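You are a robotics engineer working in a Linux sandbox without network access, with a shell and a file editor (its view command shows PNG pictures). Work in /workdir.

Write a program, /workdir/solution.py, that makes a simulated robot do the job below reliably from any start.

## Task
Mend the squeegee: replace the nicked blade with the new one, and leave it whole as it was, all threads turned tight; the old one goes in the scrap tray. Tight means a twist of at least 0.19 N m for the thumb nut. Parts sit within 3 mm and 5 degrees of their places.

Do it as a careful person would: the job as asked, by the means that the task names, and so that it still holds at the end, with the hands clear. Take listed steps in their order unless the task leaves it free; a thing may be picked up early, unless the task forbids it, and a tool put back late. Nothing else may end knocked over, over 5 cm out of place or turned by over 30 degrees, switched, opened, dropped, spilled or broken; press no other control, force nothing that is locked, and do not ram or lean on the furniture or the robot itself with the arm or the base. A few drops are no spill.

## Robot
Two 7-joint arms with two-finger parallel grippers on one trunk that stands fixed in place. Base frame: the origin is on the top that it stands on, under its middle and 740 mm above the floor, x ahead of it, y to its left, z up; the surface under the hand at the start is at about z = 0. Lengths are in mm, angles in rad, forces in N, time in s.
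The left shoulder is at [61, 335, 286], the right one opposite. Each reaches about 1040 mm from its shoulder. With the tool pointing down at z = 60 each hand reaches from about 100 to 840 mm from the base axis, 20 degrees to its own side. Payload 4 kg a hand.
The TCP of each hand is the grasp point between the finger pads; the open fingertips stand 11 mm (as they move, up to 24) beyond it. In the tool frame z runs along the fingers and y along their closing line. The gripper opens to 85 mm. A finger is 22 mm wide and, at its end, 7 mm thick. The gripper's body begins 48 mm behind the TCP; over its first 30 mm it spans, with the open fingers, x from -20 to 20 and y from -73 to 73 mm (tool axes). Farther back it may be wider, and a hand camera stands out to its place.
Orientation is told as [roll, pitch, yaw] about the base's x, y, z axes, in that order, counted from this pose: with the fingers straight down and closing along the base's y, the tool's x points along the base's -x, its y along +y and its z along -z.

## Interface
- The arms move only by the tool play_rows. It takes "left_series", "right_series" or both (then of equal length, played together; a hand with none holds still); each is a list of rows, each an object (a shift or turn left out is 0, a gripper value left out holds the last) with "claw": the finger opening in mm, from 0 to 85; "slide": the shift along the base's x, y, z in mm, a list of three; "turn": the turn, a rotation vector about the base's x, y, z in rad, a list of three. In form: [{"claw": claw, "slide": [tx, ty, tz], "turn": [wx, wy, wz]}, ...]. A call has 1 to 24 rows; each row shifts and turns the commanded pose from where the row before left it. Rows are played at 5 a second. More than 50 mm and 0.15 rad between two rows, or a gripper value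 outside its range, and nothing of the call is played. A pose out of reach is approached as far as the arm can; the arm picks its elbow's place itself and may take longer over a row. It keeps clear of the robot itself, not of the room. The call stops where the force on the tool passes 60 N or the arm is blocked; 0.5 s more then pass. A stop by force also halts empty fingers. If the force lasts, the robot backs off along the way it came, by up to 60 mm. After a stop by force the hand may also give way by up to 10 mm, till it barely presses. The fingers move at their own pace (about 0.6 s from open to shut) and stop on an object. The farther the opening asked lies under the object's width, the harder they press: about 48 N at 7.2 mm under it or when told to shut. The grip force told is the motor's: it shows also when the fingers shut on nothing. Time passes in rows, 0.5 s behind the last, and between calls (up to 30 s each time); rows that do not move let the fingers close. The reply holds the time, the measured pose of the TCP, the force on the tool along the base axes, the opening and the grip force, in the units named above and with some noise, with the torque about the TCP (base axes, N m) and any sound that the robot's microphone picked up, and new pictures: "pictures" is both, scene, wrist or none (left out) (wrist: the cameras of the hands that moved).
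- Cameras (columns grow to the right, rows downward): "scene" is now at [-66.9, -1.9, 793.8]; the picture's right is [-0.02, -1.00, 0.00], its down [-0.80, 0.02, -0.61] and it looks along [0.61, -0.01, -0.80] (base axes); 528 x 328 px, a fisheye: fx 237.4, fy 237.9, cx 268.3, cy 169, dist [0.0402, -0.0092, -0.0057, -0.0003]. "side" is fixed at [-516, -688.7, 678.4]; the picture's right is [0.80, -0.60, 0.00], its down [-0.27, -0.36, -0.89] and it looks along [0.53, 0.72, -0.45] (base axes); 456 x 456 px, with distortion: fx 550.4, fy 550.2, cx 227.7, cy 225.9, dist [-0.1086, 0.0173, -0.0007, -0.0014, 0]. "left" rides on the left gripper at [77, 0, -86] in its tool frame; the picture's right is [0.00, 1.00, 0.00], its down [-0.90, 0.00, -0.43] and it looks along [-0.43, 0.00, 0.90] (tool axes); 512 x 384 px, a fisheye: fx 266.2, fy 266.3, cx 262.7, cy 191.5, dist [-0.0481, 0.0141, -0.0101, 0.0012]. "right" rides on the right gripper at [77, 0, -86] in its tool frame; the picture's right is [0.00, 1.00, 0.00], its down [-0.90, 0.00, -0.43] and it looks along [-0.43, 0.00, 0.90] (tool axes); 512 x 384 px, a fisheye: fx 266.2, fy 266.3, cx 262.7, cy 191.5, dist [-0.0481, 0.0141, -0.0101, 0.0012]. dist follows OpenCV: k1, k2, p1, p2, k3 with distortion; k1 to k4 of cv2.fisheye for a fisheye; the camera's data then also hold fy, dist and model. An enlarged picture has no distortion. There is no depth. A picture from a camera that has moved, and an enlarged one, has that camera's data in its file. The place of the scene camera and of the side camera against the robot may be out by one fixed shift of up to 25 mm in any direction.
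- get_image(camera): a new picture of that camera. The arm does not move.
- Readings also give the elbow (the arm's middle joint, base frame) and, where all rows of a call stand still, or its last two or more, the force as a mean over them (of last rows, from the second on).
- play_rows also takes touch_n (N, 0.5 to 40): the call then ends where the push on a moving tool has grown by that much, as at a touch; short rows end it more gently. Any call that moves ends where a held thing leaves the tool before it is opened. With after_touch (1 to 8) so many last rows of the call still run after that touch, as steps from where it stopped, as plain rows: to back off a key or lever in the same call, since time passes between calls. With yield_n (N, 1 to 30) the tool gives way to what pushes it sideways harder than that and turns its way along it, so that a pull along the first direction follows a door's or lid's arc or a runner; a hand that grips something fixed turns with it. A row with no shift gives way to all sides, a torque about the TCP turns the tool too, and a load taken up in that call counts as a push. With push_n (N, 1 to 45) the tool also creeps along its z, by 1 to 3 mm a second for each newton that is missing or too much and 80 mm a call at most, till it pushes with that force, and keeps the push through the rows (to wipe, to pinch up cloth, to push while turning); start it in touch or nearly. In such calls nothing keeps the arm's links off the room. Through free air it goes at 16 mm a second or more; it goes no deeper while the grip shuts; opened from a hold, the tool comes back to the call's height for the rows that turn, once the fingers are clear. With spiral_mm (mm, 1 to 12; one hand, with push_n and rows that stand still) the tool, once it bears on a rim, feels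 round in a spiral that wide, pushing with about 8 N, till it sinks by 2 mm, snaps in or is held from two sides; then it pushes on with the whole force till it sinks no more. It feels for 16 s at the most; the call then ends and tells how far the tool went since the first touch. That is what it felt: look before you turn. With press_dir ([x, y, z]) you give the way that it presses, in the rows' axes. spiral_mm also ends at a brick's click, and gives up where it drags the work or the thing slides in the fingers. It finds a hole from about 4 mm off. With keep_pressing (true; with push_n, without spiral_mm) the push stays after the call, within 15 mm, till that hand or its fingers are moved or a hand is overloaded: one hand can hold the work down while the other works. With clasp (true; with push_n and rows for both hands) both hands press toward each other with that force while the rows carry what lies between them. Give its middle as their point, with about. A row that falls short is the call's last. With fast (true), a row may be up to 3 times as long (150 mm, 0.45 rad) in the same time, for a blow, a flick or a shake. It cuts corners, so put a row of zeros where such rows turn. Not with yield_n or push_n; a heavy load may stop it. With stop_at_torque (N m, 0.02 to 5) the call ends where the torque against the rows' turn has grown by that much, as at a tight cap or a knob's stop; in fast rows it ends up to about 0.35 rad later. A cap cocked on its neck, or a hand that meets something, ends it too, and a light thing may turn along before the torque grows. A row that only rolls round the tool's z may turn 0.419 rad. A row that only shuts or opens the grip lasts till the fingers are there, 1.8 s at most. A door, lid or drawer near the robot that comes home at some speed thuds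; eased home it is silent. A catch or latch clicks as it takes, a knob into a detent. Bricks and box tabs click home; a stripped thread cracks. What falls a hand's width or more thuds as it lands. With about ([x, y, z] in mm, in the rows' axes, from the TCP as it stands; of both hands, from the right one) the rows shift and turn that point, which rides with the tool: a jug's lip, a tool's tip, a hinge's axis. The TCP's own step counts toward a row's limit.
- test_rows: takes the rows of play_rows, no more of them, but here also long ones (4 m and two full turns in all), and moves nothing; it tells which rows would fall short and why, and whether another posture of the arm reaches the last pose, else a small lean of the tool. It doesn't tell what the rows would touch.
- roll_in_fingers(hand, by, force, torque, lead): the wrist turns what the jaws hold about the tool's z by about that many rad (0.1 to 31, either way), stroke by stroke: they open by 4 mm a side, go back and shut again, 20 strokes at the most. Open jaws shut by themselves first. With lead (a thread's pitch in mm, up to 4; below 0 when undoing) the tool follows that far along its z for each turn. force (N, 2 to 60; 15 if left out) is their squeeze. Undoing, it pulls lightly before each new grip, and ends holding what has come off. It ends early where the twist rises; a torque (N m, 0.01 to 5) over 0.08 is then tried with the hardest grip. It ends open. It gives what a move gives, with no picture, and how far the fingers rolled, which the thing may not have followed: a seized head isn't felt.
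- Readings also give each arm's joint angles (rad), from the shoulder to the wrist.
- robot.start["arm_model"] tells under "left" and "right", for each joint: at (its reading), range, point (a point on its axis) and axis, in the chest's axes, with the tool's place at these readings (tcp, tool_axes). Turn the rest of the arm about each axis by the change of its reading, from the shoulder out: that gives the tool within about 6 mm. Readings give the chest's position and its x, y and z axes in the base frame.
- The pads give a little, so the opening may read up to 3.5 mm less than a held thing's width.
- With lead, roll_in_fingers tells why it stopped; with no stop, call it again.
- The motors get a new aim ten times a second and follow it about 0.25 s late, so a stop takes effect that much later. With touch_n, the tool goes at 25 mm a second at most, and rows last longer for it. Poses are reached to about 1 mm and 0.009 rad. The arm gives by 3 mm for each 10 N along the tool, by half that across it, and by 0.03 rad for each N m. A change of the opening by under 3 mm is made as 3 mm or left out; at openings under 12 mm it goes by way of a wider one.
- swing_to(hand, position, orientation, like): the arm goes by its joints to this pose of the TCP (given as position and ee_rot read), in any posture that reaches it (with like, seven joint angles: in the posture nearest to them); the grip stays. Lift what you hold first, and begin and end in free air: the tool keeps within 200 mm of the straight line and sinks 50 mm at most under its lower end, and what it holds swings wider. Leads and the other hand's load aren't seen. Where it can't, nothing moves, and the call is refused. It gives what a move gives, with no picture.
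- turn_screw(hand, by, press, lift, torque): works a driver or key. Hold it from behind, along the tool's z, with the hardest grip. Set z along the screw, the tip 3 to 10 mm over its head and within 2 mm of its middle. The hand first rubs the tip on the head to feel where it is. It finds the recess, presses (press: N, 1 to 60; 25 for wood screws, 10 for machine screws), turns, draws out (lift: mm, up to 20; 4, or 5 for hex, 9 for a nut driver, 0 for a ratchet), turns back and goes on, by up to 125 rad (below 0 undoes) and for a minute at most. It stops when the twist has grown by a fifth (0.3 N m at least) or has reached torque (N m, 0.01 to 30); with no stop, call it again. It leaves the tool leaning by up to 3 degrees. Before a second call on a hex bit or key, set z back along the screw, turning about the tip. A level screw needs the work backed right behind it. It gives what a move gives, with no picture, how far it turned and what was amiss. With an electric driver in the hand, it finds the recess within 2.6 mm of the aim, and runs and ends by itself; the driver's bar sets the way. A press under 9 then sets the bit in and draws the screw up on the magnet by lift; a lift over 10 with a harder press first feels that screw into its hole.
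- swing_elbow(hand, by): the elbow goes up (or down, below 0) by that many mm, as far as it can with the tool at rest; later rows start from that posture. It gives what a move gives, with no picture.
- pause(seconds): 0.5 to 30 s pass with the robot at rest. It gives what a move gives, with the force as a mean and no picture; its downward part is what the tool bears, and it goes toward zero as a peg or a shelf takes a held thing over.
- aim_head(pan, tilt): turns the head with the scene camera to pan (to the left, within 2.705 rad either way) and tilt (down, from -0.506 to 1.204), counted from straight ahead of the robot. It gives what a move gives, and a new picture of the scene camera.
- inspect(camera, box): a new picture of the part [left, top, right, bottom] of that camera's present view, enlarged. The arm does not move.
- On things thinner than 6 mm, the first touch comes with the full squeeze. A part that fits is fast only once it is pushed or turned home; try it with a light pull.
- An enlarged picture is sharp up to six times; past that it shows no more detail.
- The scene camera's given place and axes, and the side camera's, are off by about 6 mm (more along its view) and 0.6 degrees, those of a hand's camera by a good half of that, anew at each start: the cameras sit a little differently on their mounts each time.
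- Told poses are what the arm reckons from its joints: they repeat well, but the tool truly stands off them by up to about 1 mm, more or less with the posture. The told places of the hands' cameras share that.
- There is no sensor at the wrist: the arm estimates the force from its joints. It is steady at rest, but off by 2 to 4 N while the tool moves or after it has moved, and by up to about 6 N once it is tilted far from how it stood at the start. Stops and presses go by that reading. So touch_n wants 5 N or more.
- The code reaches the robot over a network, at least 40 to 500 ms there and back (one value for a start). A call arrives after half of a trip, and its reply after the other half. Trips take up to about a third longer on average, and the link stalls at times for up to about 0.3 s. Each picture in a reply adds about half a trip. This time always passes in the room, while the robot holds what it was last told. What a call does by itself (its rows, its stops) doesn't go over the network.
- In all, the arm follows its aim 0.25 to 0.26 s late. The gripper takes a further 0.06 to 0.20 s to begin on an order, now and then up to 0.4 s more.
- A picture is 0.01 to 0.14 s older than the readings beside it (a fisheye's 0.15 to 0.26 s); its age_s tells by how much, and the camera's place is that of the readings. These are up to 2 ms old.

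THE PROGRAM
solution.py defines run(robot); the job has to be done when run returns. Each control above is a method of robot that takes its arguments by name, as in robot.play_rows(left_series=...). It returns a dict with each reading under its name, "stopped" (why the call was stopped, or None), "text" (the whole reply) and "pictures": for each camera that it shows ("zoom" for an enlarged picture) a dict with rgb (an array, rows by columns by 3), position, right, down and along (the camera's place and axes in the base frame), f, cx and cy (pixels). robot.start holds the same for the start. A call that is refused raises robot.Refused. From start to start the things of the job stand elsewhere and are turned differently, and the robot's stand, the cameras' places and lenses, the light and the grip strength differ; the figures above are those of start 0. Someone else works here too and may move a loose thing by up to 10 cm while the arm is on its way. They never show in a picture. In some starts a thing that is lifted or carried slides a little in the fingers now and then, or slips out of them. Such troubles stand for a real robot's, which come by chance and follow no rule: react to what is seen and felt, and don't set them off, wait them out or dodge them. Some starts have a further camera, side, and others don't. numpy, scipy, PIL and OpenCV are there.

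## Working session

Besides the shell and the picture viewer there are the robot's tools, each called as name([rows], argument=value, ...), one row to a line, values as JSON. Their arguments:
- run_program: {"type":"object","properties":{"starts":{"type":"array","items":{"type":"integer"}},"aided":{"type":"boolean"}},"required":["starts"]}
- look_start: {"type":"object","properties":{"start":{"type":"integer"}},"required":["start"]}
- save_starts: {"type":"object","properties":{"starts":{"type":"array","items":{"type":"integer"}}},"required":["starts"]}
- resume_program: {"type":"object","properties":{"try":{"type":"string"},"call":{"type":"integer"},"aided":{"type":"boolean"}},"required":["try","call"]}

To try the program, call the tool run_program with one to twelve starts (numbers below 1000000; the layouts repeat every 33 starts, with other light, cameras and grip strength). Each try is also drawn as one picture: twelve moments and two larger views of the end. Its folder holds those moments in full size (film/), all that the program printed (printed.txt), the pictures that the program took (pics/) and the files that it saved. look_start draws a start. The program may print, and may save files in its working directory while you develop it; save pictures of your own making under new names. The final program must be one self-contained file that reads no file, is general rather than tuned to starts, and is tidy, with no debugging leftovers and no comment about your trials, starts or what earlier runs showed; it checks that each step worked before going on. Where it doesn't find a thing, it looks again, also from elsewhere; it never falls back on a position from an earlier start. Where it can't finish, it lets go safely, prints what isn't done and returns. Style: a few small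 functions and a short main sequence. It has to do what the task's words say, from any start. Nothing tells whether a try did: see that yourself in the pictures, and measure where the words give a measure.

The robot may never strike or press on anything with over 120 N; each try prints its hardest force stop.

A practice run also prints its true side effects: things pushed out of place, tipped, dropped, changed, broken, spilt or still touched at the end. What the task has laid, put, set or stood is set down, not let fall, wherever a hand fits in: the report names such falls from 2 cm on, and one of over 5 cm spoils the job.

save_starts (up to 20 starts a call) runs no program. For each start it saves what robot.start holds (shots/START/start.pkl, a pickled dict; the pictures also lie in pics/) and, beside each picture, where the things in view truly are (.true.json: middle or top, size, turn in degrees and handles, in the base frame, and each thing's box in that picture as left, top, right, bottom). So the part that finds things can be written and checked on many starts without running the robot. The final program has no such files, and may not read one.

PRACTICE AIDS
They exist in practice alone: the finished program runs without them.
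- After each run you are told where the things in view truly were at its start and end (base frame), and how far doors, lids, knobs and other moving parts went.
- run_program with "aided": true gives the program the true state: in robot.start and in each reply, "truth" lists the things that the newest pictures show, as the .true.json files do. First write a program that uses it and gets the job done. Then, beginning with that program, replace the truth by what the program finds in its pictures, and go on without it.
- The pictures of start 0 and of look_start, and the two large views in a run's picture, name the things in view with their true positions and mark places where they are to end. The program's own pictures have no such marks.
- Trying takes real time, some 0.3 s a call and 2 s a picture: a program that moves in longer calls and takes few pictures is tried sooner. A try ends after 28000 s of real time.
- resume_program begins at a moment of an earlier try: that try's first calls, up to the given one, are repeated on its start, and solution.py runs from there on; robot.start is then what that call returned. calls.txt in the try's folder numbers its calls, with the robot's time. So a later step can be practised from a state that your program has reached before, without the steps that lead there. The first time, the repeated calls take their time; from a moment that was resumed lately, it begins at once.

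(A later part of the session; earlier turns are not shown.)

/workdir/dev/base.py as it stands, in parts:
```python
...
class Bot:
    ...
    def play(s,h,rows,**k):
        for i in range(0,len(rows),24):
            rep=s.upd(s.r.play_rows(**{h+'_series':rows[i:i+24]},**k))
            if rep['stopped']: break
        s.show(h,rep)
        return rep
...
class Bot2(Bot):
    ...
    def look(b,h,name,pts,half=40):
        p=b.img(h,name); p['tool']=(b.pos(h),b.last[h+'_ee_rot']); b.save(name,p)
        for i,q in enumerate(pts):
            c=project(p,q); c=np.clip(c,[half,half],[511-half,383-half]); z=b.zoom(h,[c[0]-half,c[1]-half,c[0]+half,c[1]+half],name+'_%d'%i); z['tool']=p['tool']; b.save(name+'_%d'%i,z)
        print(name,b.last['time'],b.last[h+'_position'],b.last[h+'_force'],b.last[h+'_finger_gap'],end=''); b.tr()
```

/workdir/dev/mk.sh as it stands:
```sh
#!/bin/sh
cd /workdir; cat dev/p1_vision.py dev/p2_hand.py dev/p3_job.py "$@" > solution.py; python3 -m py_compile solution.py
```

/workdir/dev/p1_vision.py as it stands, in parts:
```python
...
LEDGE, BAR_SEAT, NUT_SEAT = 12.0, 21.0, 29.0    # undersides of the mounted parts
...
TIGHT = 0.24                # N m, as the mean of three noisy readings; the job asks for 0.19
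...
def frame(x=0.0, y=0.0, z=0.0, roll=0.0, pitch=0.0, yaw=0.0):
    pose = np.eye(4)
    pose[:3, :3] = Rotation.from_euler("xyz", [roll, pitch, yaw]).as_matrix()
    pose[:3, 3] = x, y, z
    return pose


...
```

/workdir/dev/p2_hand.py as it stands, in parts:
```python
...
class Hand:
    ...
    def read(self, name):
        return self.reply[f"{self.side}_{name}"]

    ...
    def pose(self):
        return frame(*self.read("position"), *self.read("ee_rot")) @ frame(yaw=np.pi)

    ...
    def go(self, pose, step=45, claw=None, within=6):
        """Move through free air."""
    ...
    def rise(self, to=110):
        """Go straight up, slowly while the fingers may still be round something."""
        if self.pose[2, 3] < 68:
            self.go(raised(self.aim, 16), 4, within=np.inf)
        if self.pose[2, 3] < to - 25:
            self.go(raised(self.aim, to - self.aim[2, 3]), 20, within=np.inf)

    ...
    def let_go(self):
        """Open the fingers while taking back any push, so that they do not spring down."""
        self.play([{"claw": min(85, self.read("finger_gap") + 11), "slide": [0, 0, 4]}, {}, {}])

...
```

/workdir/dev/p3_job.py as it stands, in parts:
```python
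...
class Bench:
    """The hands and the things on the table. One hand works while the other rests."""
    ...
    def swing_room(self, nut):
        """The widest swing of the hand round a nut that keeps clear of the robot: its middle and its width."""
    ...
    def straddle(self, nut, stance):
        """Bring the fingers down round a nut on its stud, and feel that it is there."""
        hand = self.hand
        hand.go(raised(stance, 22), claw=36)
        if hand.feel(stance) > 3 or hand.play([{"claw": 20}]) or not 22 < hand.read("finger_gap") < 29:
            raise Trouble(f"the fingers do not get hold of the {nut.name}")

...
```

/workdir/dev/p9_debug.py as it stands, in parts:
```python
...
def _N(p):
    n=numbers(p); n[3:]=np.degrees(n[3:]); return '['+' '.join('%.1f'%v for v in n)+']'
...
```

```bash
cd /workdir/runs; cat 075_start431/printed.txt; wc -l 075_start431/calls.txt; ls 075_start431; sed -n '400,640p' 075_start431/calls.txt | cut -c1-110 | grep -v test_rows | head -200
```

```text
Setback: the nicked blade is not in the fingers.
Setback: the nicked blade is not in the fingers.
Setback: the first nut has slid in the fingers.
The first nut resists with 0.31 N m.
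The second nut resists with 0.31 N m.
879 075_start431/calls.txt
calls.txt
film.png
printed.txt
solution.py
400 962.4 s play_rows
401 965.1 s play_rows
402 966.3 s play_rows
403 969.4 s play_rows
404 974.9 s play_rows
405 977.4 s play_rows
406 982.5 s play_rows
407 983.5 s play_rows
408 985.2 s play_rows
409 987.4 s play_rows
410 992.3 s play_rows
411 993.4 s pause
412 993.6 s get_image
413 996.8 s play_rows
414 997.9 s pause
415 998.1 s get_image
416 1000.8 s play_rows
417 1001.9 s pause
418 1002.0 s get_image
419 1003.8 s play_rows
420 1004.9 s pause
421 1005.1 s get_image
422 1010.0 s play_rows
423 1011.1 s pause
424 1011.3 s get_image
425 1014.4 s play_rows
426 1015.6 s pause
427 1015.7 s get_image
428 1019.4 s play_rows
429 1020.5 s pause
430 1020.7 s get_image
431 1023.9 s play_rows
432 1025.0 s pause
433 1025.2 s get_image
434 1027.6 s play_rows
435 1028.8 s pause
436 1028.9 s get_image
437 1030.6 s play_rows
438 1031.8 s pause
439 1031.9 s get_image
440 1035.2 s play_rows
441 1036.4 s pause
442 1036.6 s get_image
443 1039.7 s play_rows
444 1040.9 s pause
445 1041.0 s get_image
446 1044.1 s play_rows
447 1046.3 s play_rows
448 1047.8 s play_rows
449 1049.4 s play_rows
450 1051.7 s play_rows
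451 1052.9 s pause
452 1053.0 s get_image
453 1056.2 s play_rows
454 1057.4 s pause
455 1057.5 s get_image
456 1060.8 s play_rows
457 1063.6 s play_rows
458 1066.0 s play_rows
459 1067.8 s play_rows
460 1069.8 s play_rows
461 1071.8 s play_rows
462 1074.3 s play_rows
463 1076.0 s play_rows
464 1078.8 s play_rows
465 1079.9 s pause
466 1080.1 s get_image
467 1084.0 s play_rows
468 1085.2 s pause
469 1085.3 s get_image
470 1088.5 s play_rows
471 1091.2 s play_rows
472 1093.0 s play_rows
473 1094.7 s play_rows
474 1096.7 s play_rows
475 1100.1 s swing_to
477 1102.9 s play_rows
478 1104.6 s play_rows
479 1106.4 s play_rows
480 1109.7 s play_rows
481 1110.8 s pause
482 1111.0 s get_image
483 1112.4 s play_rows
484 1115.8 s play_rows
485 1117.1 s play_rows
486 1119.5 s play_rows
487 1123.8 s play_rows
488 1124.9 s pause
489 1125.1 s get_image
490 1126.5 s play_rows
491 1130.7 s play_rows
492 1131.8 s play_rows
493 1133.4 s play_rows
494 1134.7 s play_rows
495 1137.8 s play_rows
496 1140.2 s play_rows
497 1142.6 s play_rows
498 1144.3 s play_rows
499 1146.2 s play_rows
500 1148.8 s play_rows
501 1150.5 s play_rows
502 1152.9 s play_rows
503 1155.7 s play_rows
504 1156.9 s pause
505 1157.0 s get_image
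506 1160.9 s play_rows
507 1162.1 s pause
508 1162.2 s get_image
509 1165.6 s play_rows
510 1167.3 s play_rows
511 1168.5 s play_rows
512 1169.9 s play_rows
513 1171.8 s play_rows
514 1173.0 s pause
515 1173.1 s get_image
516 1176.2 s play_rows
517 1177.4 s pause
518 1177.5 s get_image
519 1180.8 s play_rows
520 1183.0 s play_rows
521 1184.5 s play_rows
522 1185.9 s play_rows
523 1188.3 s play_rows
524 1189.5 s pause
525 1189.6 s get_image
526 1192.7 s play_rows
527 1193.9 s pause
528 1194.1 s get_image
530 1197.5 s play_rows
531 1199.0 s play_rows
532 1201.0 s play_rows
533 1202.3 s play_rows
534 1206.3 s play_rows
535 1207.5 s pause
536 1207.6 s get_image
537 1209.0 s play_rows
538 1211.7 s play_rows
539 1213.2 s play_rows
540 1216.2 s play_rows
541 1221.7 s play_rows
542 1223.5 s play_rows
543 1224.7 s pause
544 1224.8 s get_image
545 1226.3 s play_rows
546 1230.0 s play_rows
547 1231.2 s play_rows
548 1232.9 s play_rows
549 1234.2 s play_rows
550 1235.6 s play_rows
551 1236.7 s pause
552 1236.9 s get_image
553 1240.0 s play_rows
554 1241.2 s pause
555 1241.3 s get_image
556 1244.4 s play_rows
557 1245.5 s pause
558 1245.7 s get_image
559 1248.8 s play_rows
560 1250.0 s pause
561 1250.2 s get_image
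562 1254.1 s play_rows
563 1255.2 s pause
564 1255.4 s get_image
565 1258.5 s play_rows
566 1259.7 s pause
567 1259.9 s get_image
569 1264.5 s play_rows
570 1265.7 s pause
571 1265.8 s get_image
572 1267.2 s play_rows
573 1269.7 s play_rows
574 1271.1 s play_rows
575 1274.2 s play_rows
576 1277.7 s play_rows
577 1278.8 s pause
578 1279.0 s get_image
579 1280.6 s play_rows
580 1283.4 s play_rows
581 1285.0 s play_rows
582 1286.3 s play_rows
583 1288.9 s play_rows
584 1290.3 s play_rows
585 1291.6 s pause
586 1291.8 s get_image
587 1292.8 s play_rows
588 1295.0 s play_rows
589 1296.2 s pause
590 1296.4 s get_image
591 1297.8 s play_rows
592 1301.9 s play_rows
593 1307.5 s play_rows
594 1308.6 s play_rows
595 1309.7 s play_rows
596 1311.4 s play_rows
597 1312.9 s play_rows
598 1314.2 s play_rows
599 1317.2 s play_rows
600 1320.6 s play_rows
601 1322.8 s play_rows
602 1324.2 s play_rows
```

```bash
cd /workdir; cat dev/p9_debug.py; cat > dev/x12.py <<'EOF'


def experiment(robot):
    b=Bench(robot); h=min(b.hands,key=lambda h:h.pose[2,3])
    print(h.side,_N(h.pose),h.read('force'),h.read('wrist_torque'),h.read('finger_gap'),h.read('grasp_force'))
    h.look()
    for t in _S['now']: print(t['name'],t['centre'],t['yaw'],t['tilt'])
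EOF
dev/mk.sh dev/p9_debug.py dev/x12.py
```

```text
# ================= practice only =================
import pickle, traceback, time as _time
np.set_printoptions(precision=1, suppress=True, linewidth=220)
_LOG=open('log.txt','w'); _S={'n':0,'t':0,'truth':{},'calls':0}
def _N(p):
    n=numbers(p); n[3:]=np.degrees(n[3:]); return '['+' '.join('%.1f'%v for v in n)+']'
def _fmt(a):
    if isinstance(a,Part): return a.name
    if isinstance(a,Hand): return a.side
    if isinstance(a,View): return getattr(a,'tag','view')
    if isinstance(a,np.ndarray): return _N(a) if a.shape==(4,4) else ('' if a.size>6 else str(a))
    if isinstance(a,(list,tuple)): return '('+','.join(_fmt(x) for x in a)+')' if len(a)<=4 else ''
    if isinstance(a,(float,np.floating)): return '%.2f'%a
    return getattr(a,'__name__',str(a))
def log(*a): print('%4d %6.1f'%(_S['calls'],_S['t']),*a,file=_LOG,flush=True)
def _trace(owner,name,before=False):
    f=getattr(owner,name) if owner else globals()[name]
    def g(*a,**k):
        args=' '.join(_fmt(x) for x in a if not isinstance(x,Bench))
        if before: log('>>',name,args)
        t=_time.process_time()
        try: r=f(*a,**k)
        except Trouble as e:
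            if not getattr(e,'seen',0): log('!!! TROUBLE',name,e); e.seen=1
            raise
        t=_time.process_time()-t
        if not before: log('  ',name,args,'->',_fmt(r),'(%.1fs)'%t if t>1.5 else '')
        return r
    g.__name__=name; g.__doc__=f.__doc__
    setattr(owner,name,g) if owner else globals().__setitem__(name,g)
_trace(None,'spot')
_fit=fit
def fit(views,*a,**k):
    r=_fit(views,*a,**k)
    if len(views)==1: log('   fit',views[0].tag,_N(a[1]),'->',_fmt(r))
    return r
for _n in('feel','reaches','lower'): _trace(Hand,_n)
for _n in('grasp','release','park'): _trace(Hand,_n,True)
for _n,_f in list(vars(Bench).items()):
    if callable(_f) and _n[0]!='_' and _n not in('use','effort','hand_for','lookouts','sightings','look_for','grips','free_places','achieve','plans','under','clearance','hindrances','doubt'): _trace(Bench,_n,_n not in('find','take','measure','twist_tight','swing_room'))
_measure=Bench.measure
def _m(self,part,guess,hand):
    n=_S['n']; before=part.pose; r=_measure(self,part,guess,hand)
    pickle.dump(dict(part=part.name,load=[p.name for p in part.load],guess=guess,before=before,views=range(n+1,_S['n']+1),result=r,truth=_S.get('now'),
        screens=[(p.name,p.pose) for p in self.parts if p is not part and p not in part.load]),open('m%03d.pkl'%(n+1),'wb'))
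    return r
Bench.measure=_m
INJECT=0
_play=Hand.play; _grasp=Hand.grasp
def _g(self,part,grip):
    _grasp(self,part,grip); rng=_S.setdefault('rng',np.random.default_rng())
    _S['drop']=rng.uniform(5,200 if part.round else 330) if rng.random()<INJECT else 1e9
def _p(self,rows,**o):
    if self.held and not o:
        for i,r in enumerate(rows):
            _S['drop']=_S.get('drop',1e9)-np.linalg.norm(r.get('slide',0))
            if _S['drop']<0:
                _S['drop']=1e9; log('!!! INJECT',self.held.name)
                rows=[*rows[:i],{**r,'claw':self.held.width+9},*rows[i+1:i+3],{}]
                if len(rows)>24: _play(self,rows[:-8]); rows=rows[-8:]
                break
    return _play(self,rows,**o)
Hand.play=_p; Hand.grasp=_g
_vi=View.__init__
def _view(s,*a,**k):
    _vi(s,*a,**k); _S['n']+=1; s.tag='v%03d'%_S['n']
    p=dict(s.picture); p.update(hand=s.hand,gap=s.gap,mount=s.mount); pickle.dump(p,open(s.tag+'.pkl','wb'))
View.__init__=_view
class _Robot:
    def __init__(s,r): s.r=r; s.start=r.start; s.Refused=r.Refused; s.note(r.start)
    def note(s,rep):
        _S['t']=rep.get('time',_S['t']); ch=[]; _S['now']=rep.get('truth')
        for t in rep.get('truth') or []:
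            if 'centre' in t and abs(t['centre'][1])<900 and t['name'] in('squeegee handle','clamp bar','thumb nut','nicked blade','new blade','blade rest','scrap tray','leaflet'):
                d='%s %d,%d,%d y%d t%d'%(t['name'],*t['centre'],t['yaw']+90,t['tilt']); h=_S['truth'].setdefault(t['name'],[])
                if d not in h[-(6 if 'nut' in d else 1):]: h.append(d); ch.append(d)
        if ch: log('      TRUE','; '.join(ch))
    def __getattr__(s,name):
        f=getattr(s.r,name)
        def g(**k):
            rep=f(**k); _S['calls']+=1; _S['t']=rep.get('time',_S['t'])
            if name=='play_rows':
                h=_S['h']='left' if 'left_series' in k else 'right'; o={a:b for a,b in k.items() if 'series' not in a}
                log('        .',h[0],len(k[h+'_series']),o or '',rep[h+'_position'],rep[h+'_ee_rot'],'F',rep[h+'_force'],'Tz',rep[h+'_wrist_torque'][2],'gap',rep[h+'_finger_gap'],rep[h+'_grasp_force'],'j',np.array(rep[h+'_joint angles'])[[0,1,2,6]],rep['stopped'] or '')
            if name=='swing_to': log('   swing',rep[k['hand']+'_position'],rep[k['hand']+'_joint angles'])
            if name=='pause' and 'h' in _S and rep[_S['h']+'_finger_gap']<28: log('        pause F',rep[_S['h']+'_force'],'T',rep[_S['h']+'_wrist_torque'])
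            x={a:b for a,b in rep.items() if a not in s.start and a!='truth' and 'mean' not in a and not any(w in a for w in('every row','joints allow','taken','stopped in'))}
            if x: log('      EXTRA',name,str(x)[:330])
            s.note(rep); return rep
        return g
_run=run
def run(robot):
    try: (globals().get('experiment') or _run)(_Robot(robot))
    except Exception: traceback.print_exc(file=_LOG); _LOG.flush(); raise
```

resume_program(try="075_start431", call=590, aided=true)

```text
start 431: the program crashed; ended at 1298 s after 2 calls; force stops 0; side effects: sq nut1 is still touched; picture: runs/077_start431/film.png
truly, at the start (base frame, mm): squeegee handle middle [215.0, -119.0, 18.0], turned -123.0 degrees; new blade middle [220.0, 179.0, 17.0], turned -115.0 degrees; clamp bar middle [187.0, -101.0, 25.0], turned -123.0 degrees; thumb nut middle [221.0, -49.0, 36.0], turned -123.0 degrees; thumb nut middle [153.0, -153.0, 36.0], turned -123.0 degrees; nicked blade middle [176.0, -94.0, 16.0], turned -123.0 degrees; scrap top [311.0, -444.0, 4.0], turned -85.0 degrees; leaflet middle [486.0, -45.0, 133.0], turned -98.0 degrees; screen ink pot middle [570.0, -588.0, 65.0], turned -102.0 degrees; relief ink tin middle [570.0, -812.0, 35.0], turned -84.0 degrees; scrap tray middle [311.0, -444.0, 15.0], turned -85.0 degrees; blade rest middle [220.0, 179.0, 6.0], turned -115.0 degrees; relief ink tin middle [590.0, -932.0, 28.0], turned -67.0 degrees
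truly, at the end (base frame, mm): squeegee handle middle [216.0, -123.0, 18.0], turned -123.0 degrees; new blade middle [178.0, -98.0, 16.0], turned -123.0 degrees; clamp bar middle [189.0, -105.0, 25.0], turned -122.0 degrees; thumb nut middle [312.0, 124.0, 8.0], turned 126.0 degrees; thumb nut middle [156.0, -157.0, 44.0], turned 102.0 degrees; nicked blade middle [312.0, -444.0, 9.0], turned -85.0 degrees; scrap top [311.0, -444.0, 4.0], turned -85.0 degrees; scrap tray middle [311.0, -444.0, 15.0], turned -85.0 degrees; leaflet middle [486.0, -45.0, 133.0], turned -98.0 degrees; blade rest middle [220.0, 179.0, 6.0], turned -115.0 degrees; relief ink tin middle [570.0, -812.0, 35.0], turned -84.0 degrees; screen ink pot middle [570.0, -588.0, 65.0], turned -102.0 degrees; cloud piece middle [294.0, -983.0, 12.0], turned -78.0 degrees; headland piece middle [182.0, -975.0, 12.0], turned -73.0 degrees; relief ink tin middle [590.0, -932.0, 28.0], turned -67.0 degrees
left [155.2 -158.1 59.5 0.1 -0.1 -122.4] [0.6, -1.0, 0.8] [0.32, -0.03, -0.02] 24.4 41.7
squeegee handle [216.0, -123.0, 18.0] -123.0 0
new blade [178.0, -98.0, 16.0] -123.0 0
clamp bar [189.0, -105.0, 25.0] -122.0 0
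thumb nut [312.0, 124.0, 8.0] 126.0 0
thumb nut [156.0, -157.0, 44.0] 102.0 0
nicked blade [312.0, -444.0, 9.0] -85.0 0
Traceback (most recent call last):
  File "solution.py", line 1237, in run
    try: (globals().get('experiment') or _run)(_Robot(robot))
         ~~~~~~~~~~~~~~~~~~~~~~~~~~~~~~~~~~~~~^^^^^^^^^^^^^^^
  File "solution.py", line 1245, in experiment
    for t in _S['now']: print(t['name'],t['centre'],t['yaw'],t['tilt'])
                                        ~^^^^^^^^^^
KeyError: 'centre'
```

```bash
cd /workdir; sed -i "s/for t in _S\['now'\]: print(t\['name'\],t\['centre'\],t\['yaw'\],t\['tilt'\])/print([(t['name'],t['centre'],t['yaw'],t['tilt']) for t in _S['now'] if t['name'] in ('squeegee handle','thumb nut','clamp bar')])/" dev/x12.py; dev/mk.sh dev/p9_debug.py dev/x12.py
```

```text
(no output)
```

resume_program(try="075_start431", call=591, aided=true)

```text
start 431: the program ran to its end; ended at 1299 s after 2 calls; force stops 0; side effects: sq nut1 is still touched; picture: runs/078_start431/film.png
truly, at the start (base frame, mm): squeegee handle middle [215.0, -119.0, 18.0], turned -123.0 degrees; new blade middle [220.0, 179.0, 17.0], turned -115.0 degrees; clamp bar middle [187.0, -101.0, 25.0], turned -123.0 degrees; thumb nut middle [221.0, -49.0, 36.0], turned -123.0 degrees; thumb nut middle [153.0, -153.0, 36.0], turned -123.0 degrees; nicked blade middle [176.0, -94.0, 16.0], turned -123.0 degrees; scrap top [311.0, -444.0, 4.0], turned -85.0 degrees; leaflet middle [486.0, -45.0, 133.0], turned -98.0 degrees; screen ink pot middle [570.0, -588.0, 65.0], turned -102.0 degrees; relief ink tin middle [570.0, -812.0, 35.0], turned -84.0 degrees; scrap tray middle [311.0, -444.0, 15.0], turned -85.0 degrees; blade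 rest middle [220.0, 179.0, 6.0], turned -115.0 degrees; relief ink tin middle [590.0, -932.0, 28.0], turned -67.0 degrees
truly, at the end (base frame, mm): squeegee handle middle [216.0, -123.0, 18.0], turned -123.0 degrees; new blade middle [178.0, -98.0, 16.0], turned -123.0 degrees; clamp bar middle [189.0, -105.0, 25.0], turned -122.0 degrees; thumb nut middle [312.0, 124.0, 8.0], turned 126.0 degrees; thumb nut middle [155.0, -157.0, 55.0], turned 102.0 degrees; nicked blade middle [312.0, -444.0, 9.0], turned -85.0 degrees; scrap top [311.0, -444.0, 4.0], turned -85.0 degrees; scrap tray middle [311.0, -444.0, 15.0], turned -85.0 degrees; leaflet middle [486.0, -45.0, 133.0], turned -98.0 degrees; blade rest middle [220.0, 179.0, 6.0], turned -115.0 degrees; relief ink tin middle [570.0, -812.0, 35.0], turned -84.0 degrees; screen ink pot middle [570.0, -588.0, 65.0], turned -102.0 degrees; cloud piece middle [294.0, -983.0, 12.0], turned -78.0 degrees; headland piece middle [182.0, -975.0, 12.0], turned -73.0 degrees; relief ink tin middle [590.0, -932.0, 28.0], turned -67.0 degrees
left [155.0 -157.4 70.6 0.2 -0.2 -122.5] [0.1, -0.8, 0.8] [0.28, -0.21, -0.11] 24.4 42.2
[('squeegee handle', [216.0, -123.0, 18.0], -123.0, 0), ('clamp bar', [189.0, -105.0, 25.0], -122.0, 0), ('thumb nut', [312.0, 124.0, 8.0], 126.0, 0), ('thumb nut', [155.0, -157.0, 55.0], 102.0, 0)]
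```

resume_program(try="075_start431", call=594, aided=true)

```text
start 431: the program ran to its end; ended at 1310 s after 2 calls; force stops 0; side effects: sq nut1 is still touched; picture: runs/079_start431/film.png
truly, at the start (base frame, mm): squeegee handle middle [215.0, -119.0, 18.0], turned -123.0 degrees; new blade middle [220.0, 179.0, 17.0], turned -115.0 degrees; clamp bar middle [187.0, -101.0, 25.0], turned -123.0 degrees; thumb nut middle [221.0, -49.0, 36.0], turned -123.0 degrees; thumb nut middle [153.0, -153.0, 36.0], turned -123.0 degrees; nicked blade middle [176.0, -94.0, 16.0], turned -123.0 degrees; scrap top [311.0, -444.0, 4.0], turned -85.0 degrees; leaflet middle [486.0, -45.0, 133.0], turned -98.0 degrees; screen ink pot middle [570.0, -588.0, 65.0], turned -102.0 degrees; relief ink tin middle [570.0, -812.0, 35.0], turned -84.0 degrees; scrap tray middle [311.0, -444.0, 15.0], turned -85.0 degrees; blade rest middle [220.0, 179.0, 6.0], turned -115.0 degrees; relief ink tin middle [590.0, -932.0, 28.0], turned -67.0 degrees
truly, at the end (base frame, mm): squeegee handle middle [216.0, -123.0, 18.0], turned -123.0 degrees; new blade middle [178.0, -98.0, 16.0], turned -123.0 degrees; clamp bar middle [189.0, -105.0, 25.0], turned -122.0 degrees; thumb nut middle [312.0, 124.0, 8.0], turned 126.0 degrees; thumb nut middle [312.0, 44.0, 9.0], turned 102.0 degrees; nicked blade middle [312.0, -444.0, 9.0], turned -85.0 degrees; scrap top [311.0, -444.0, 4.0], turned -85.0 degrees; blade rest middle [220.0, 179.0, 6.0], turned -115.0 degrees; leaflet middle [486.0, -45.0, 133.0], turned -98.0 degrees; relief ink tin middle [570.0, -812.0, 35.0], turned -84.0 degrees; screen ink pot middle [570.0, -588.0, 65.0], turned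 -102.0 degrees; cloud piece middle [294.0, -983.0, 12.0], turned -78.0 degrees; headland piece middle [182.0, -975.0, 12.0], turned -73.0 degrees; relief ink tin middle [590.0, -932.0, 28.0], turned -67.0 degrees; scrap tray middle [311.0, -444.0, 15.0], turned -85.0 degrees
left [311.5 43.0 24.2 0.1 -0.1 -122.4] [-0.4, -0.7, 5.7] [0.36, -0.1, 0.25] 24.4 42.2
[('squeegee handle', [216.0, -123.0, 18.0], -123.0, 0), ('clamp bar', [189.0, -105.0, 25.0], -122.0, 0), ('thumb nut', [312.0, 124.0, 8.0], 126.0, 0), ('thumb nut', [312.0, 44.0, 9.0], 102.0, 1)]
```

```bash
cd /workdir/runs; sed -n '602,879p' 075_start431/calls.txt | awk '{ if ($4=="play_rows") d=sprintf("r%.0f",$2-p); else d=substr($4,1,4); p=$2; if (d!="paus") printf "%s:%s ",$1,d }'; echo
```

```text
602:r1324 603:r2 604:r3 605:r1 606:r2 607:r2 609:get_ 610:r3 612:get_ 613:r3 615:get_ 616:r6 617:r2 619:get_ 620:r2 622:get_ 623:r3 625:get_ 626:test 627:r2 629:get_ 630:r1 631:r3 632:r2 633:r3 634:r4 636:get_ 637:r2 638:r3 639:r2 640:r1 641:r2 643:get_ 644:r1 645:r2 646:r1 647:r2 649:get_ 650:r3 652:get_ 653:r3 655:get_ 656:r6 657:r2 659:get_ 660:test 661:r6 662:r2 663:r3 664:r1 665:r13 666:r14 667:r14 668:r1 669:r14 670:r14 671:r14 672:r14 673:r14 674:r2 675:r1 676:test 677:r4 678:r3 679:r1 680:r2 681:r1 682:r2 683:r3 684:r1 685:r1 686:r2 687:r1 688:r2 689:r2 690:r1 691:r2 692:r2 693:r1 694:r2 695:r3 696:r1 697:r2 698:r2 699:r1 700:r1 701:r2 702:r1 703:r2 704:r2 705:r1 706:r2 707:r2 708:r1 709:r2 710:r2 711:r1 712:r2 713:r3 714:r1 715:r1 716:r2 717:r1 718:r2 719:r2 720:r1 721:r2 722:r2 723:r1 724:r2 725:r2 726:r1 727:r2 728:r2 729:r1 730:r1 731:r2 732:r1 733:r2 735:get_ 736:r3 738:get_ 739:r3 741:get_ 742:r2 744:get_ 745:r3 747:get_ 748:r3 750:get_ 751:r4 753:get_ 754:r3 756:get_ 757:r3 759:get_ 760:r6 761:r2 763:get_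 764:r4 766:get_ 767:r3 769:get_ 770:r4 772:get_ 773:r3 775:get_ 776:test 777:r3 779:get_ 780:r1 781:r2 782:r2 783:r3 784:r4 786:get_ 787:r2 788:r3 789:r2 790:r1 791:r2 793:get_ 794:r1 795:r2 796:r1 797:r2 799:get_ 800:r3 802:get_ 803:test 804:r3 805:r3 806:r1 807:r14 808:r14 809:r14 810:r14 811:r14 812:r14 813:r14 814:r14 815:r2 816:r1 817:test 818:r4 819:r3 820:r1 821:r2 822:r1 823:r2 824:r2 825:r1 826:r1 827:r2 828:r1 829:r2 830:r2 831:r1 832:r2 833:r2 834:r1 835:r2 836:r2 837:r1 838:r2 839:r2 840:r1 841:r1 842:r2 843:r1 844:r2 845:r2 846:r1 847:r2 848:r2 849:r1 850:r2 851:r2 852:r1 853:r2 854:r2 855:r1 856:r1 857:r2 858:r1 859:r2 860:r2 861:r1 862:r2 864:get_ 865:r3 867:get_ 868:r4 870:get_ 871:r3 873:get_ 874:r2 875:r3 876:r2 877:r2 878:r2 879:r2 
```

resume_program(try="075_start431", call=675, aided=true)

```text
start 431: the program ran to its end; ended at 1544 s after 2 calls; force stops 0; side effects: none; picture: runs/080_start431/film.png
truly, at the start (base frame, mm): squeegee handle middle [215.0, -119.0, 18.0], turned -123.0 degrees; new blade middle [220.0, 179.0, 17.0], turned -115.0 degrees; clamp bar middle [187.0, -101.0, 25.0], turned -123.0 degrees; thumb nut middle [221.0, -49.0, 36.0], turned -123.0 degrees; thumb nut middle [153.0, -153.0, 36.0], turned -123.0 degrees; nicked blade middle [176.0, -94.0, 16.0], turned -123.0 degrees; scrap top [311.0, -444.0, 4.0], turned -85.0 degrees; leaflet middle [486.0, -45.0, 133.0], turned -98.0 degrees; screen ink pot middle [570.0, -588.0, 65.0], turned -102.0 degrees; relief ink tin middle [570.0, -812.0, 35.0], turned -84.0 degrees; scrap tray middle [311.0, -444.0, 15.0], turned -85.0 degrees; blade rest middle [220.0, 179.0, 6.0], turned -115.0 degrees; relief ink tin middle [590.0,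 -932.0, 28.0], turned -67.0 degrees
truly, at the end (base frame, mm): squeegee handle middle [217.0, -124.0, 18.0], turned -123.0 degrees; new blade middle [178.0, -99.0, 16.0], turned -122.0 degrees; clamp bar middle [190.0, -105.0, 25.0], turned -122.0 degrees; thumb nut middle [312.0, 124.0, 8.0], turned 126.0 degrees; thumb nut middle [156.0, -158.0, 37.0], turned 80.0 degrees; nicked blade middle [312.0, -444.0, 9.0], turned -85.0 degrees; scrap top [311.0, -444.0, 4.0], turned -85.0 degrees; scrap tray middle [311.0, -444.0, 15.0], turned -85.0 degrees; leaflet middle [486.0, -45.0, 133.0], turned -98.0 degrees; blade rest middle [220.0, 179.0, 6.0], turned -115.0 degrees; relief ink tin middle [570.0, -812.0, 35.0], turned -84.0 degrees; screen ink pot middle [570.0, -588.0, 65.0], turned -102.0 degrees; cloud piece middle [294.0, -983.0, 12.0], turned -78.0 degrees; headland piece middle [182.0, -975.0, 12.0], turned -73.0 degrees; relief ink tin middle [590.0, -932.0, 28.0], turned -67.0 degrees
left [156.0 -157.3 110.3 0.1 -0.1 35.1] [0.5, -0.2, 1.4] [0.22, -0.02, -0.02] 36.0 0.1
[('squeegee handle', [217.0, -124.0, 18.0], -123.0, 0), ('clamp bar', [190.0, -105.0, 25.0], -122.0, 0), ('thumb nut', [312.0, 124.0, 8.0], 126.0, 0), ('thumb nut', [156.0, -158.0, 37.0], 80.0, 0)]
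```

```bash
cd /workdir; grep -n "TIGHT\|TURNING" dev/p1_vision.py; cat > dev/x13.py <<'EOF'


def experiment(robot):
    b=Bench(robot); hand=b.hand=min(b.hands,key=lambda h:h.pose[2,3])
    nut=b.nuts[0]; nut.pose=frame(*hand.pose[:2,3],NUT_SEAT)
    def tr():
        robot.get_image(camera=hand.side)
        return [(t['centre'],t['yaw']) for t in _S['now'] if t['name'] in ('squeegee handle','thumb nut') and t['centre'][2]>12]
    (middle, _), torques = b.swing_room(nut), [0, 0, 0]
    b.straddle(nut, middle)
    while len(torques) < 40 and np.mean(torques[-3:]) < TIGHT:
        hand.play([{"claw": 10}, {}, *[{"turn": [0, 0, -0.21]}] * 2], push_n=11)
        loaded = hand.read("wrist_torque")[2]; F=hand.read('force'); gap=hand.read('finger_gap'); g=hand.read('grasp_force')
        hand.let_go()
        torques.append(loaded - hand.read("wrist_torque")[2])
        print('%.2f %.2f'%(torques[-1],loaded),F,gap,g,tr())
        hand.go(middle @ frame(yaw=len(torques) % 5 * 0.16))    # a new hold on the knurl each time
    hand.rise()
EOF
dev/mk.sh dev/p9_debug.py dev/x13.py
```

```text
30:TURNING = 57.0              # the height of the TCP while it turns a nut
32:TIGHT = 0.24                # N m, as the mean of three noisy readings; the job asks for 0.19
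```

resume_program(try="075_start431", call=675, aided=true)

```text
start 431: the program ran to its end; ended at 1642 s after 70 calls; force stops 0; side effects: none; picture: runs/081_start431/film.png
truly, at the start (base frame, mm): squeegee handle middle [215.0, -119.0, 18.0], turned -123.0 degrees; new blade middle [220.0, 179.0, 17.0], turned -115.0 degrees; clamp bar middle [187.0, -101.0, 25.0], turned -123.0 degrees; thumb nut middle [221.0, -49.0, 36.0], turned -123.0 degrees; thumb nut middle [153.0, -153.0, 36.0], turned -123.0 degrees; nicked blade middle [176.0, -94.0, 16.0], turned -123.0 degrees; scrap top [311.0, -444.0, 4.0], turned -85.0 degrees; leaflet middle [486.0, -45.0, 133.0], turned -98.0 degrees; screen ink pot middle [570.0, -588.0, 65.0], turned -102.0 degrees; relief ink tin middle [570.0, -812.0, 35.0], turned -84.0 degrees; scrap tray middle [311.0, -444.0, 15.0], turned -85.0 degrees; blade rest middle [220.0, 179.0, 6.0], turned -115.0 degrees; relief ink tin middle [590.0, -932.0, 28.0], turned -67.0 degrees
truly, at the end (base frame, mm): squeegee handle middle [218.0, -124.0, 18.0], turned -123.0 degrees; new blade middle [179.0, -99.0, 16.0], turned -123.0 degrees; clamp bar middle [190.0, -106.0, 25.0], turned -123.0 degrees; thumb nut middle [312.0, 124.0, 8.0], turned 126.0 degrees; thumb nut middle [157.0, -158.0, 36.0], turned 67.0 degrees; nicked blade middle [312.0, -444.0, 9.0], turned -85.0 degrees; scrap top [311.0, -444.0, 4.0], turned -85.0 degrees; leaflet middle [486.0, -45.0, 133.0], turned -98.0 degrees; scrap tray middle [311.0, -444.0, 15.0], turned -85.0 degrees; blade rest middle [220.0, 179.0, 6.0], turned -115.0 degrees; relief ink tin middle [570.0, -812.0, 35.0], turned -84.0 degrees; screen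 ink pot middle [570.0, -588.0, 65.0], turned -102.0 degrees; cloud piece middle [294.0, -983.0, 12.0], turned -78.0 degrees; headland piece middle [182.0, -975.0, 12.0], turned -73.0 degrees; relief ink tin middle [590.0, -932.0, 28.0], turned -67.0 degrees
0.10 0.23 [-0.3, 3.7, 12.5] 25.2 40.5 [([217.0, -124.0, 18.0], -123.0), ([156.0, -158.0, 37.0], 56.0)]
-0.08 0.14 [0.4, 4.4, 12.1] 25.2 42.3 [([217.0, -123.0, 18.0], -123.0), ([156.0, -158.0, 37.0], 32.0)]
-0.05 0.03 [1.1, 2.9, 11.5] 25.2 41.8 [([217.0, -124.0, 18.0], -123.0), ([156.0, -158.0, 37.0], 8.0)]
0.06 -0.02 [0.0, 4.1, 12.3] 24.8 41.9 [([217.0, -124.0, 18.0], -123.0), ([156.0, -158.0, 37.0], -16.0)]
-0.04 0.02 [-0.9, 2.1, 11.5] 24.8 41.5 [([218.0, -124.0, 18.0], -123.0), ([156.0, -158.0, 37.0], -40.0)]
-0.03 -0.03 [0.1, 3.5, 11.9] 24.8 41.9 [([218.0, -123.0, 18.0], -123.0), ([156.0, -158.0, 37.0], -63.0)]
0.04 0.09 [0.2, 4.4, 11.2] 25.2 41.6 [([218.0, -124.0, 18.0], -123.0), ([156.0, -158.0, 37.0], -87.0)]
-0.04 0.01 [0.5, 3.4, 10.8] 25.2 41.9 [([218.0, -124.0, 18.0], -123.0), ([156.0, -158.0, 37.0], -111.0)]
-0.07 0.08 [0.6, 3.0, 10.3] 25.2 42.3 [([217.0, -124.0, 18.0], -123.0), ([156.0, -158.0, 37.0], -135.0)]
0.14 0.12 [-0.8, 2.2, 10.5] 24.8 41.9 [([218.0, -124.0, 18.0], -123.0), ([157.0, -158.0, 37.0], -160.0)]
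-0.02 0.05 [-0.6, 1.1, 9.4] 24.8 41.5 [([218.0, -124.0, 18.0], -123.0), ([157.0, -158.0, 37.0], 177.0)]
0.04 0.09 [2.5, 2.5, 12.0] 25.2 41.7 [([218.0, -124.0, 18.0], -123.0), ([157.0, -158.0, 36.0], 153.0)]
-0.18 -0.02 [2.1, 2.6, 11.1] 25.2 42.2 [([218.0, -124.0, 18.0], -123.0), ([157.0, -158.0, 36.0], 129.0)]
0.20 0.14 [0.9, 3.6, 10.3] 24.8 41.6 [([217.0, -124.0, 18.0], -123.0), ([156.0, -159.0, 36.0], 105.0)]
0.45 0.45 [-0.5, 1.3, 10.5] 24.8 42.0 [([217.0, -124.0, 18.0], -123.0), ([156.0, -159.0, 36.0], 82.0)]
0.79 0.64 [0.4, 1.2, 10.8] 25.2 41.3 [([218.0, -124.0, 18.0], -123.0), ([157.0, -158.0, 36.0], 67.0)]
```

```bash
cd /workdir; dev/mk.sh dev/p9_debug.py dev/x12.py
```

```text
(no output)
```

resume_program(try="075_start431", call=733, aided=true)

```text
start 431: the program ran to its end; ended at 1647 s after 2 calls; force stops 0; side effects: none; picture: runs/082_start431/film.png
truly, at the start (base frame, mm): squeegee handle middle [215.0, -119.0, 18.0], turned -123.0 degrees; new blade middle [220.0, 179.0, 17.0], turned -115.0 degrees; clamp bar middle [187.0, -101.0, 25.0], turned -123.0 degrees; thumb nut middle [221.0, -49.0, 36.0], turned -123.0 degrees; thumb nut middle [153.0, -153.0, 36.0], turned -123.0 degrees; nicked blade middle [176.0, -94.0, 16.0], turned -123.0 degrees; scrap top [311.0, -444.0, 4.0], turned -85.0 degrees; leaflet middle [486.0, -45.0, 133.0], turned -98.0 degrees; screen ink pot middle [570.0, -588.0, 65.0], turned -102.0 degrees; relief ink tin middle [570.0, -812.0, 35.0], turned -84.0 degrees; scrap tray middle [311.0, -444.0, 15.0], turned -85.0 degrees; blade rest middle [220.0, 179.0, 6.0], turned -115.0 degrees; relief ink tin middle [590.0, -932.0, 28.0], turned -67.0 degrees
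truly, at the end (base frame, mm): squeegee handle middle [228.0, -160.0, 18.0], turned -149.0 degrees; new blade middle [204.0, -120.0, 16.0], turned -149.0 degrees; clamp bar middle [212.0, -131.0, 25.0], turned -149.0 degrees; thumb nut middle [312.0, 124.0, 8.0], turned 126.0 degrees; thumb nut middle [158.0, -164.0, 36.0], turned 44.0 degrees; nicked blade middle [312.0, -444.0, 9.0], turned -85.0 degrees; scrap top [311.0, -444.0, 4.0], turned -85.0 degrees; leaflet middle [486.0, -45.0, 133.0], turned -98.0 degrees; blade rest middle [220.0, 179.0, 6.0], turned -115.0 degrees; relief ink tin middle [570.0, -812.0, 35.0], turned -84.0 degrees; screen ink pot middle [570.0, -588.0, 65.0], turned -102.0 degrees; scrap tray middle [311.0, -444.0, 15.0], turned -85.0 degrees; cloud piece middle [294.0, -983.0, 12.0], turned -78.0 degrees; headland piece middle [182.0, -975.0, 12.0], turned -73.0 degrees; relief ink tin middle [590.0, -932.0, 28.0], turned -67.0 degrees
left [196.1 -91.5 144.7 -0.1 -0.1 -120.0] [-0.1, -1.1, 0.8] [0.21, 0.06, 0.08] 85.2 0.1
[('squeegee handle', [228.0, -160.0, 18.0], -149.0, 0), ('clamp bar', [212.0, -131.0, 25.0], -149.0, 0), ('thumb nut', [312.0, 124.0, 8.0], 126.0, 0), ('thumb nut', [158.0, -164.0, 36.0], 44.0, 0)]
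```

resume_program(try="075_start431", call=725, aided=true)

```text
start 431: the program ran to its end; ended at 1634 s after 2 calls; force stops 0; side effects: sq nut1 is still touched; picture: runs/083_start431/film.png
truly, at the start (base frame, mm): squeegee handle middle [215.0, -119.0, 18.0], turned -123.0 degrees; new blade middle [220.0, 179.0, 17.0], turned -115.0 degrees; clamp bar middle [187.0, -101.0, 25.0], turned -123.0 degrees; thumb nut middle [221.0, -49.0, 36.0], turned -123.0 degrees; thumb nut middle [153.0, -153.0, 36.0], turned -123.0 degrees; nicked blade middle [176.0, -94.0, 16.0], turned -123.0 degrees; scrap top [311.0, -444.0, 4.0], turned -85.0 degrees; leaflet middle [486.0, -45.0, 133.0], turned -98.0 degrees; screen ink pot middle [570.0, -588.0, 65.0], turned -102.0 degrees; relief ink tin middle [570.0, -812.0, 35.0], turned -84.0 degrees; scrap tray middle [311.0, -444.0, 15.0], turned -85.0 degrees; blade rest middle [220.0, 179.0, 6.0], turned -115.0 degrees; relief ink tin middle [590.0, -932.0, 28.0], turned -67.0 degrees
truly, at the end (base frame, mm): squeegee handle middle [222.0, -135.0, 18.0], turned -131.0 degrees; new blade middle [187.0, -105.0, 16.0], turned -131.0 degrees; clamp bar middle [197.0, -113.0, 25.0], turned -131.0 degrees; thumb nut middle [312.0, 124.0, 8.0], turned 126.0 degrees; thumb nut middle [157.0, -160.0, 36.0], turned 63.0 degrees; nicked blade middle [312.0, -444.0, 9.0], turned -85.0 degrees; scrap top [311.0, -444.0, 4.0], turned -85.0 degrees; scrap tray middle [311.0, -444.0, 15.0], turned -85.0 degrees; leaflet middle [486.0, -45.0, 133.0], turned -98.0 degrees; blade rest middle [220.0, 179.0, 6.0], turned -115.0 degrees; relief ink tin middle [570.0, -812.0, 35.0], turned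 -84.0 degrees; screen ink pot middle [570.0, -588.0, 65.0], turned -102.0 degrees; cloud piece middle [294.0, -983.0, 12.0], turned -78.0 degrees; headland piece middle [182.0, -975.0, 12.0], turned -73.0 degrees; relief ink tin middle [590.0, -932.0, 28.0], turned -67.0 degrees
left [157.0 -160.0 56.6 0.0 -0.4 -75.2] [2.0, -2.2, 8.8] [0.04, 0.14, 0.35] 25.2 42.2
[('squeegee handle', [222.0, -135.0, 18.0], -131.0, 0), ('clamp bar', [197.0, -113.0, 25.0], -131.0, 0), ('thumb nut', [312.0, 124.0, 8.0], 126.0, 0), ('thumb nut', [157.0, -160.0, 36.0], 63.0, 0)]
```

```bash
cd /workdir; cat dev/tw.py; cat dev/tq.py | head -40; cat dev/drift.py | head -40; ls runs/*/log.txt | wc -l
```

```text
import sys,re
L=open(sys.argv[1]+'/log.txt').read().split('\n'); a,b=int(sys.argv[2]),int(sys.argv[3]); on=False; out=''
for l in L:
    if not l or not a<=int(l.split()[0])<=b: continue
    if re.search('>> (run_nut|tighten)|twist_tight|TROUBLE',l): out+='\n'+' '.join(l.split())[:70]+'\n  '
    m=re.search(r"\. [lr] (\d+) (\{.*?\})? \[(.*?)\] \[.*?\] F \[(.*?)\] Tz (\S+) gap (\S+) (\S+)",l)
    if m and m[2] and 'push' in m[2]: out+=' | %s z%s F%s T%s'%('tw' if m[1]=='3' else 'run',m[3].split()[-1],m[4].split()[-1],m[5])+(' g'+m[7] if m[1]=='3' and not on else ''); on=True; nxt=m[1]=='3'
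    elif m and m[1]=='3' and on and nxt: out+='/'+m[5]; nxt=False
    if 'TRUE' in l:
        for t in re.finditer(r'(thumb nut|handle) (-?\d+),(-?\d+),(\d+) y(-?\d+)',l):
            if int(t[4])>15: out+=' %s%s'%('n'+t[4]+':' if 'nut' in t[1] else 'H',t[5])
print(out)
import sys,re
for d in sys.argv[1:]:
    out=d[4:]; a=None
    for l in open(d+'/log.txt'):
        m=re.search(r"\. [lr] (\d+) (\{.*?\})? \[(.*?)\] .* Tz (\S+) gap",l)
        if m and m[1]=='4' and m[2] and 'push' in m[2]: a=float(m[4])
        elif m and a is not None: out+=' %d'%round(100*(a-float(m[4]))); a=None
        if 'twist_tight' in l: out+=' |%s|'%l.split()[0]
    print(out)
import sys,re,numpy as np
for d in sys.argv[1:]:
    last=None; out=[]; steps=[]
    for l in open(d+'/log.txt'):
        m=re.search(r'>> (run_nut|bring|set_aside) (\w+ \w+)',l)
        if m: steps.append(m[1][:3]+':'+m[2].split()[0])
        m=re.search(r'measure handle .*-> \(([\d.]+),\[([^]]*)\]',l)
        if m and float(m[1])>0.7:
            p=np.array(m[2].split(),float)
            if last is not None and (np.hypot(*(p-last)[:2])>4.5 or abs(p[5]-last[5])>2.5): out.append('%s %s %.0fmm %.0fdeg'%(l.split()[0],'+'.join(steps),np.hypot(*(p-last)[:2]),p[5]-last[5]))
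            last=p; steps=[]
    if out: print(d,'; '.join(out))
217
```

```bash
cd /workdir/runs; ls -d 0[4-7]*/ | sed 's#/##' | while read d; do [ -f $d/log.txt ] && echo $d; done > /tmp/logs.txt; wc -l /tmp/logs.txt; python3 ../dev/drift.py $(cat /tmp/logs.txt) | grep "run:" | cut -c1-200; python3 ../dev/tq.py $(tail -50 /tmp/logs.txt) | python3 -c "
import sys,re
for l in sys.stdin:
    parts=re.split(r'\|\d+\|',l)
    name=parts[0].split()[0]; out=[]
    for i,p in enumerate(parts):
        v=p.split()[1:] if i==0 else p.split()
        if v: out.append('n%d: '%len(v)+' '.join(v[-5:]))
    if out: print(name,' | '.join(out))
"
```

```text
64 /tmp/logs.txt
start297 n17: -4 16 33 14 45 | n17: 16 -19 16 63 11
start300 n13: -3 2 24 42 51 | n16: 6 -24 29 41 36
start306 n8: -11 4 8 41 39 | n15: 23 -23 39 28 30
start311 n12: 5 -3 5 28 41 | n13: 24 14 31 17 29
start313 n17: -12 7 24 32 50 | n17: -2 5 6 38 43
start317 n25: -8 12 20 22 54 | n8: -1 11 -11 34 59
start327 n12: 0 0 5 27 47 | n10: -14 5 34 15 47
start328 n9: 1 6 26 1 49 | n9: 3 4 3 29 57
start0 n10: -2 1 17 29 50 | n12: 12 -10 5 42 27
start394 n13: -4 1 21 42 58 | n12: 2 4 18 44 29
start396 n17: -5 12 10 32 36 | n18: 1 -4 12 37 39
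start404 n11: -4 6 22 41 37 | n12: -1 6 6 35 43
start410 n15: -1 23 40 8 27 | n17: 9 -10 19 34 42
start427 n13: -2 -7 9 31 54 | n13: 1 -8 27 47 34
```

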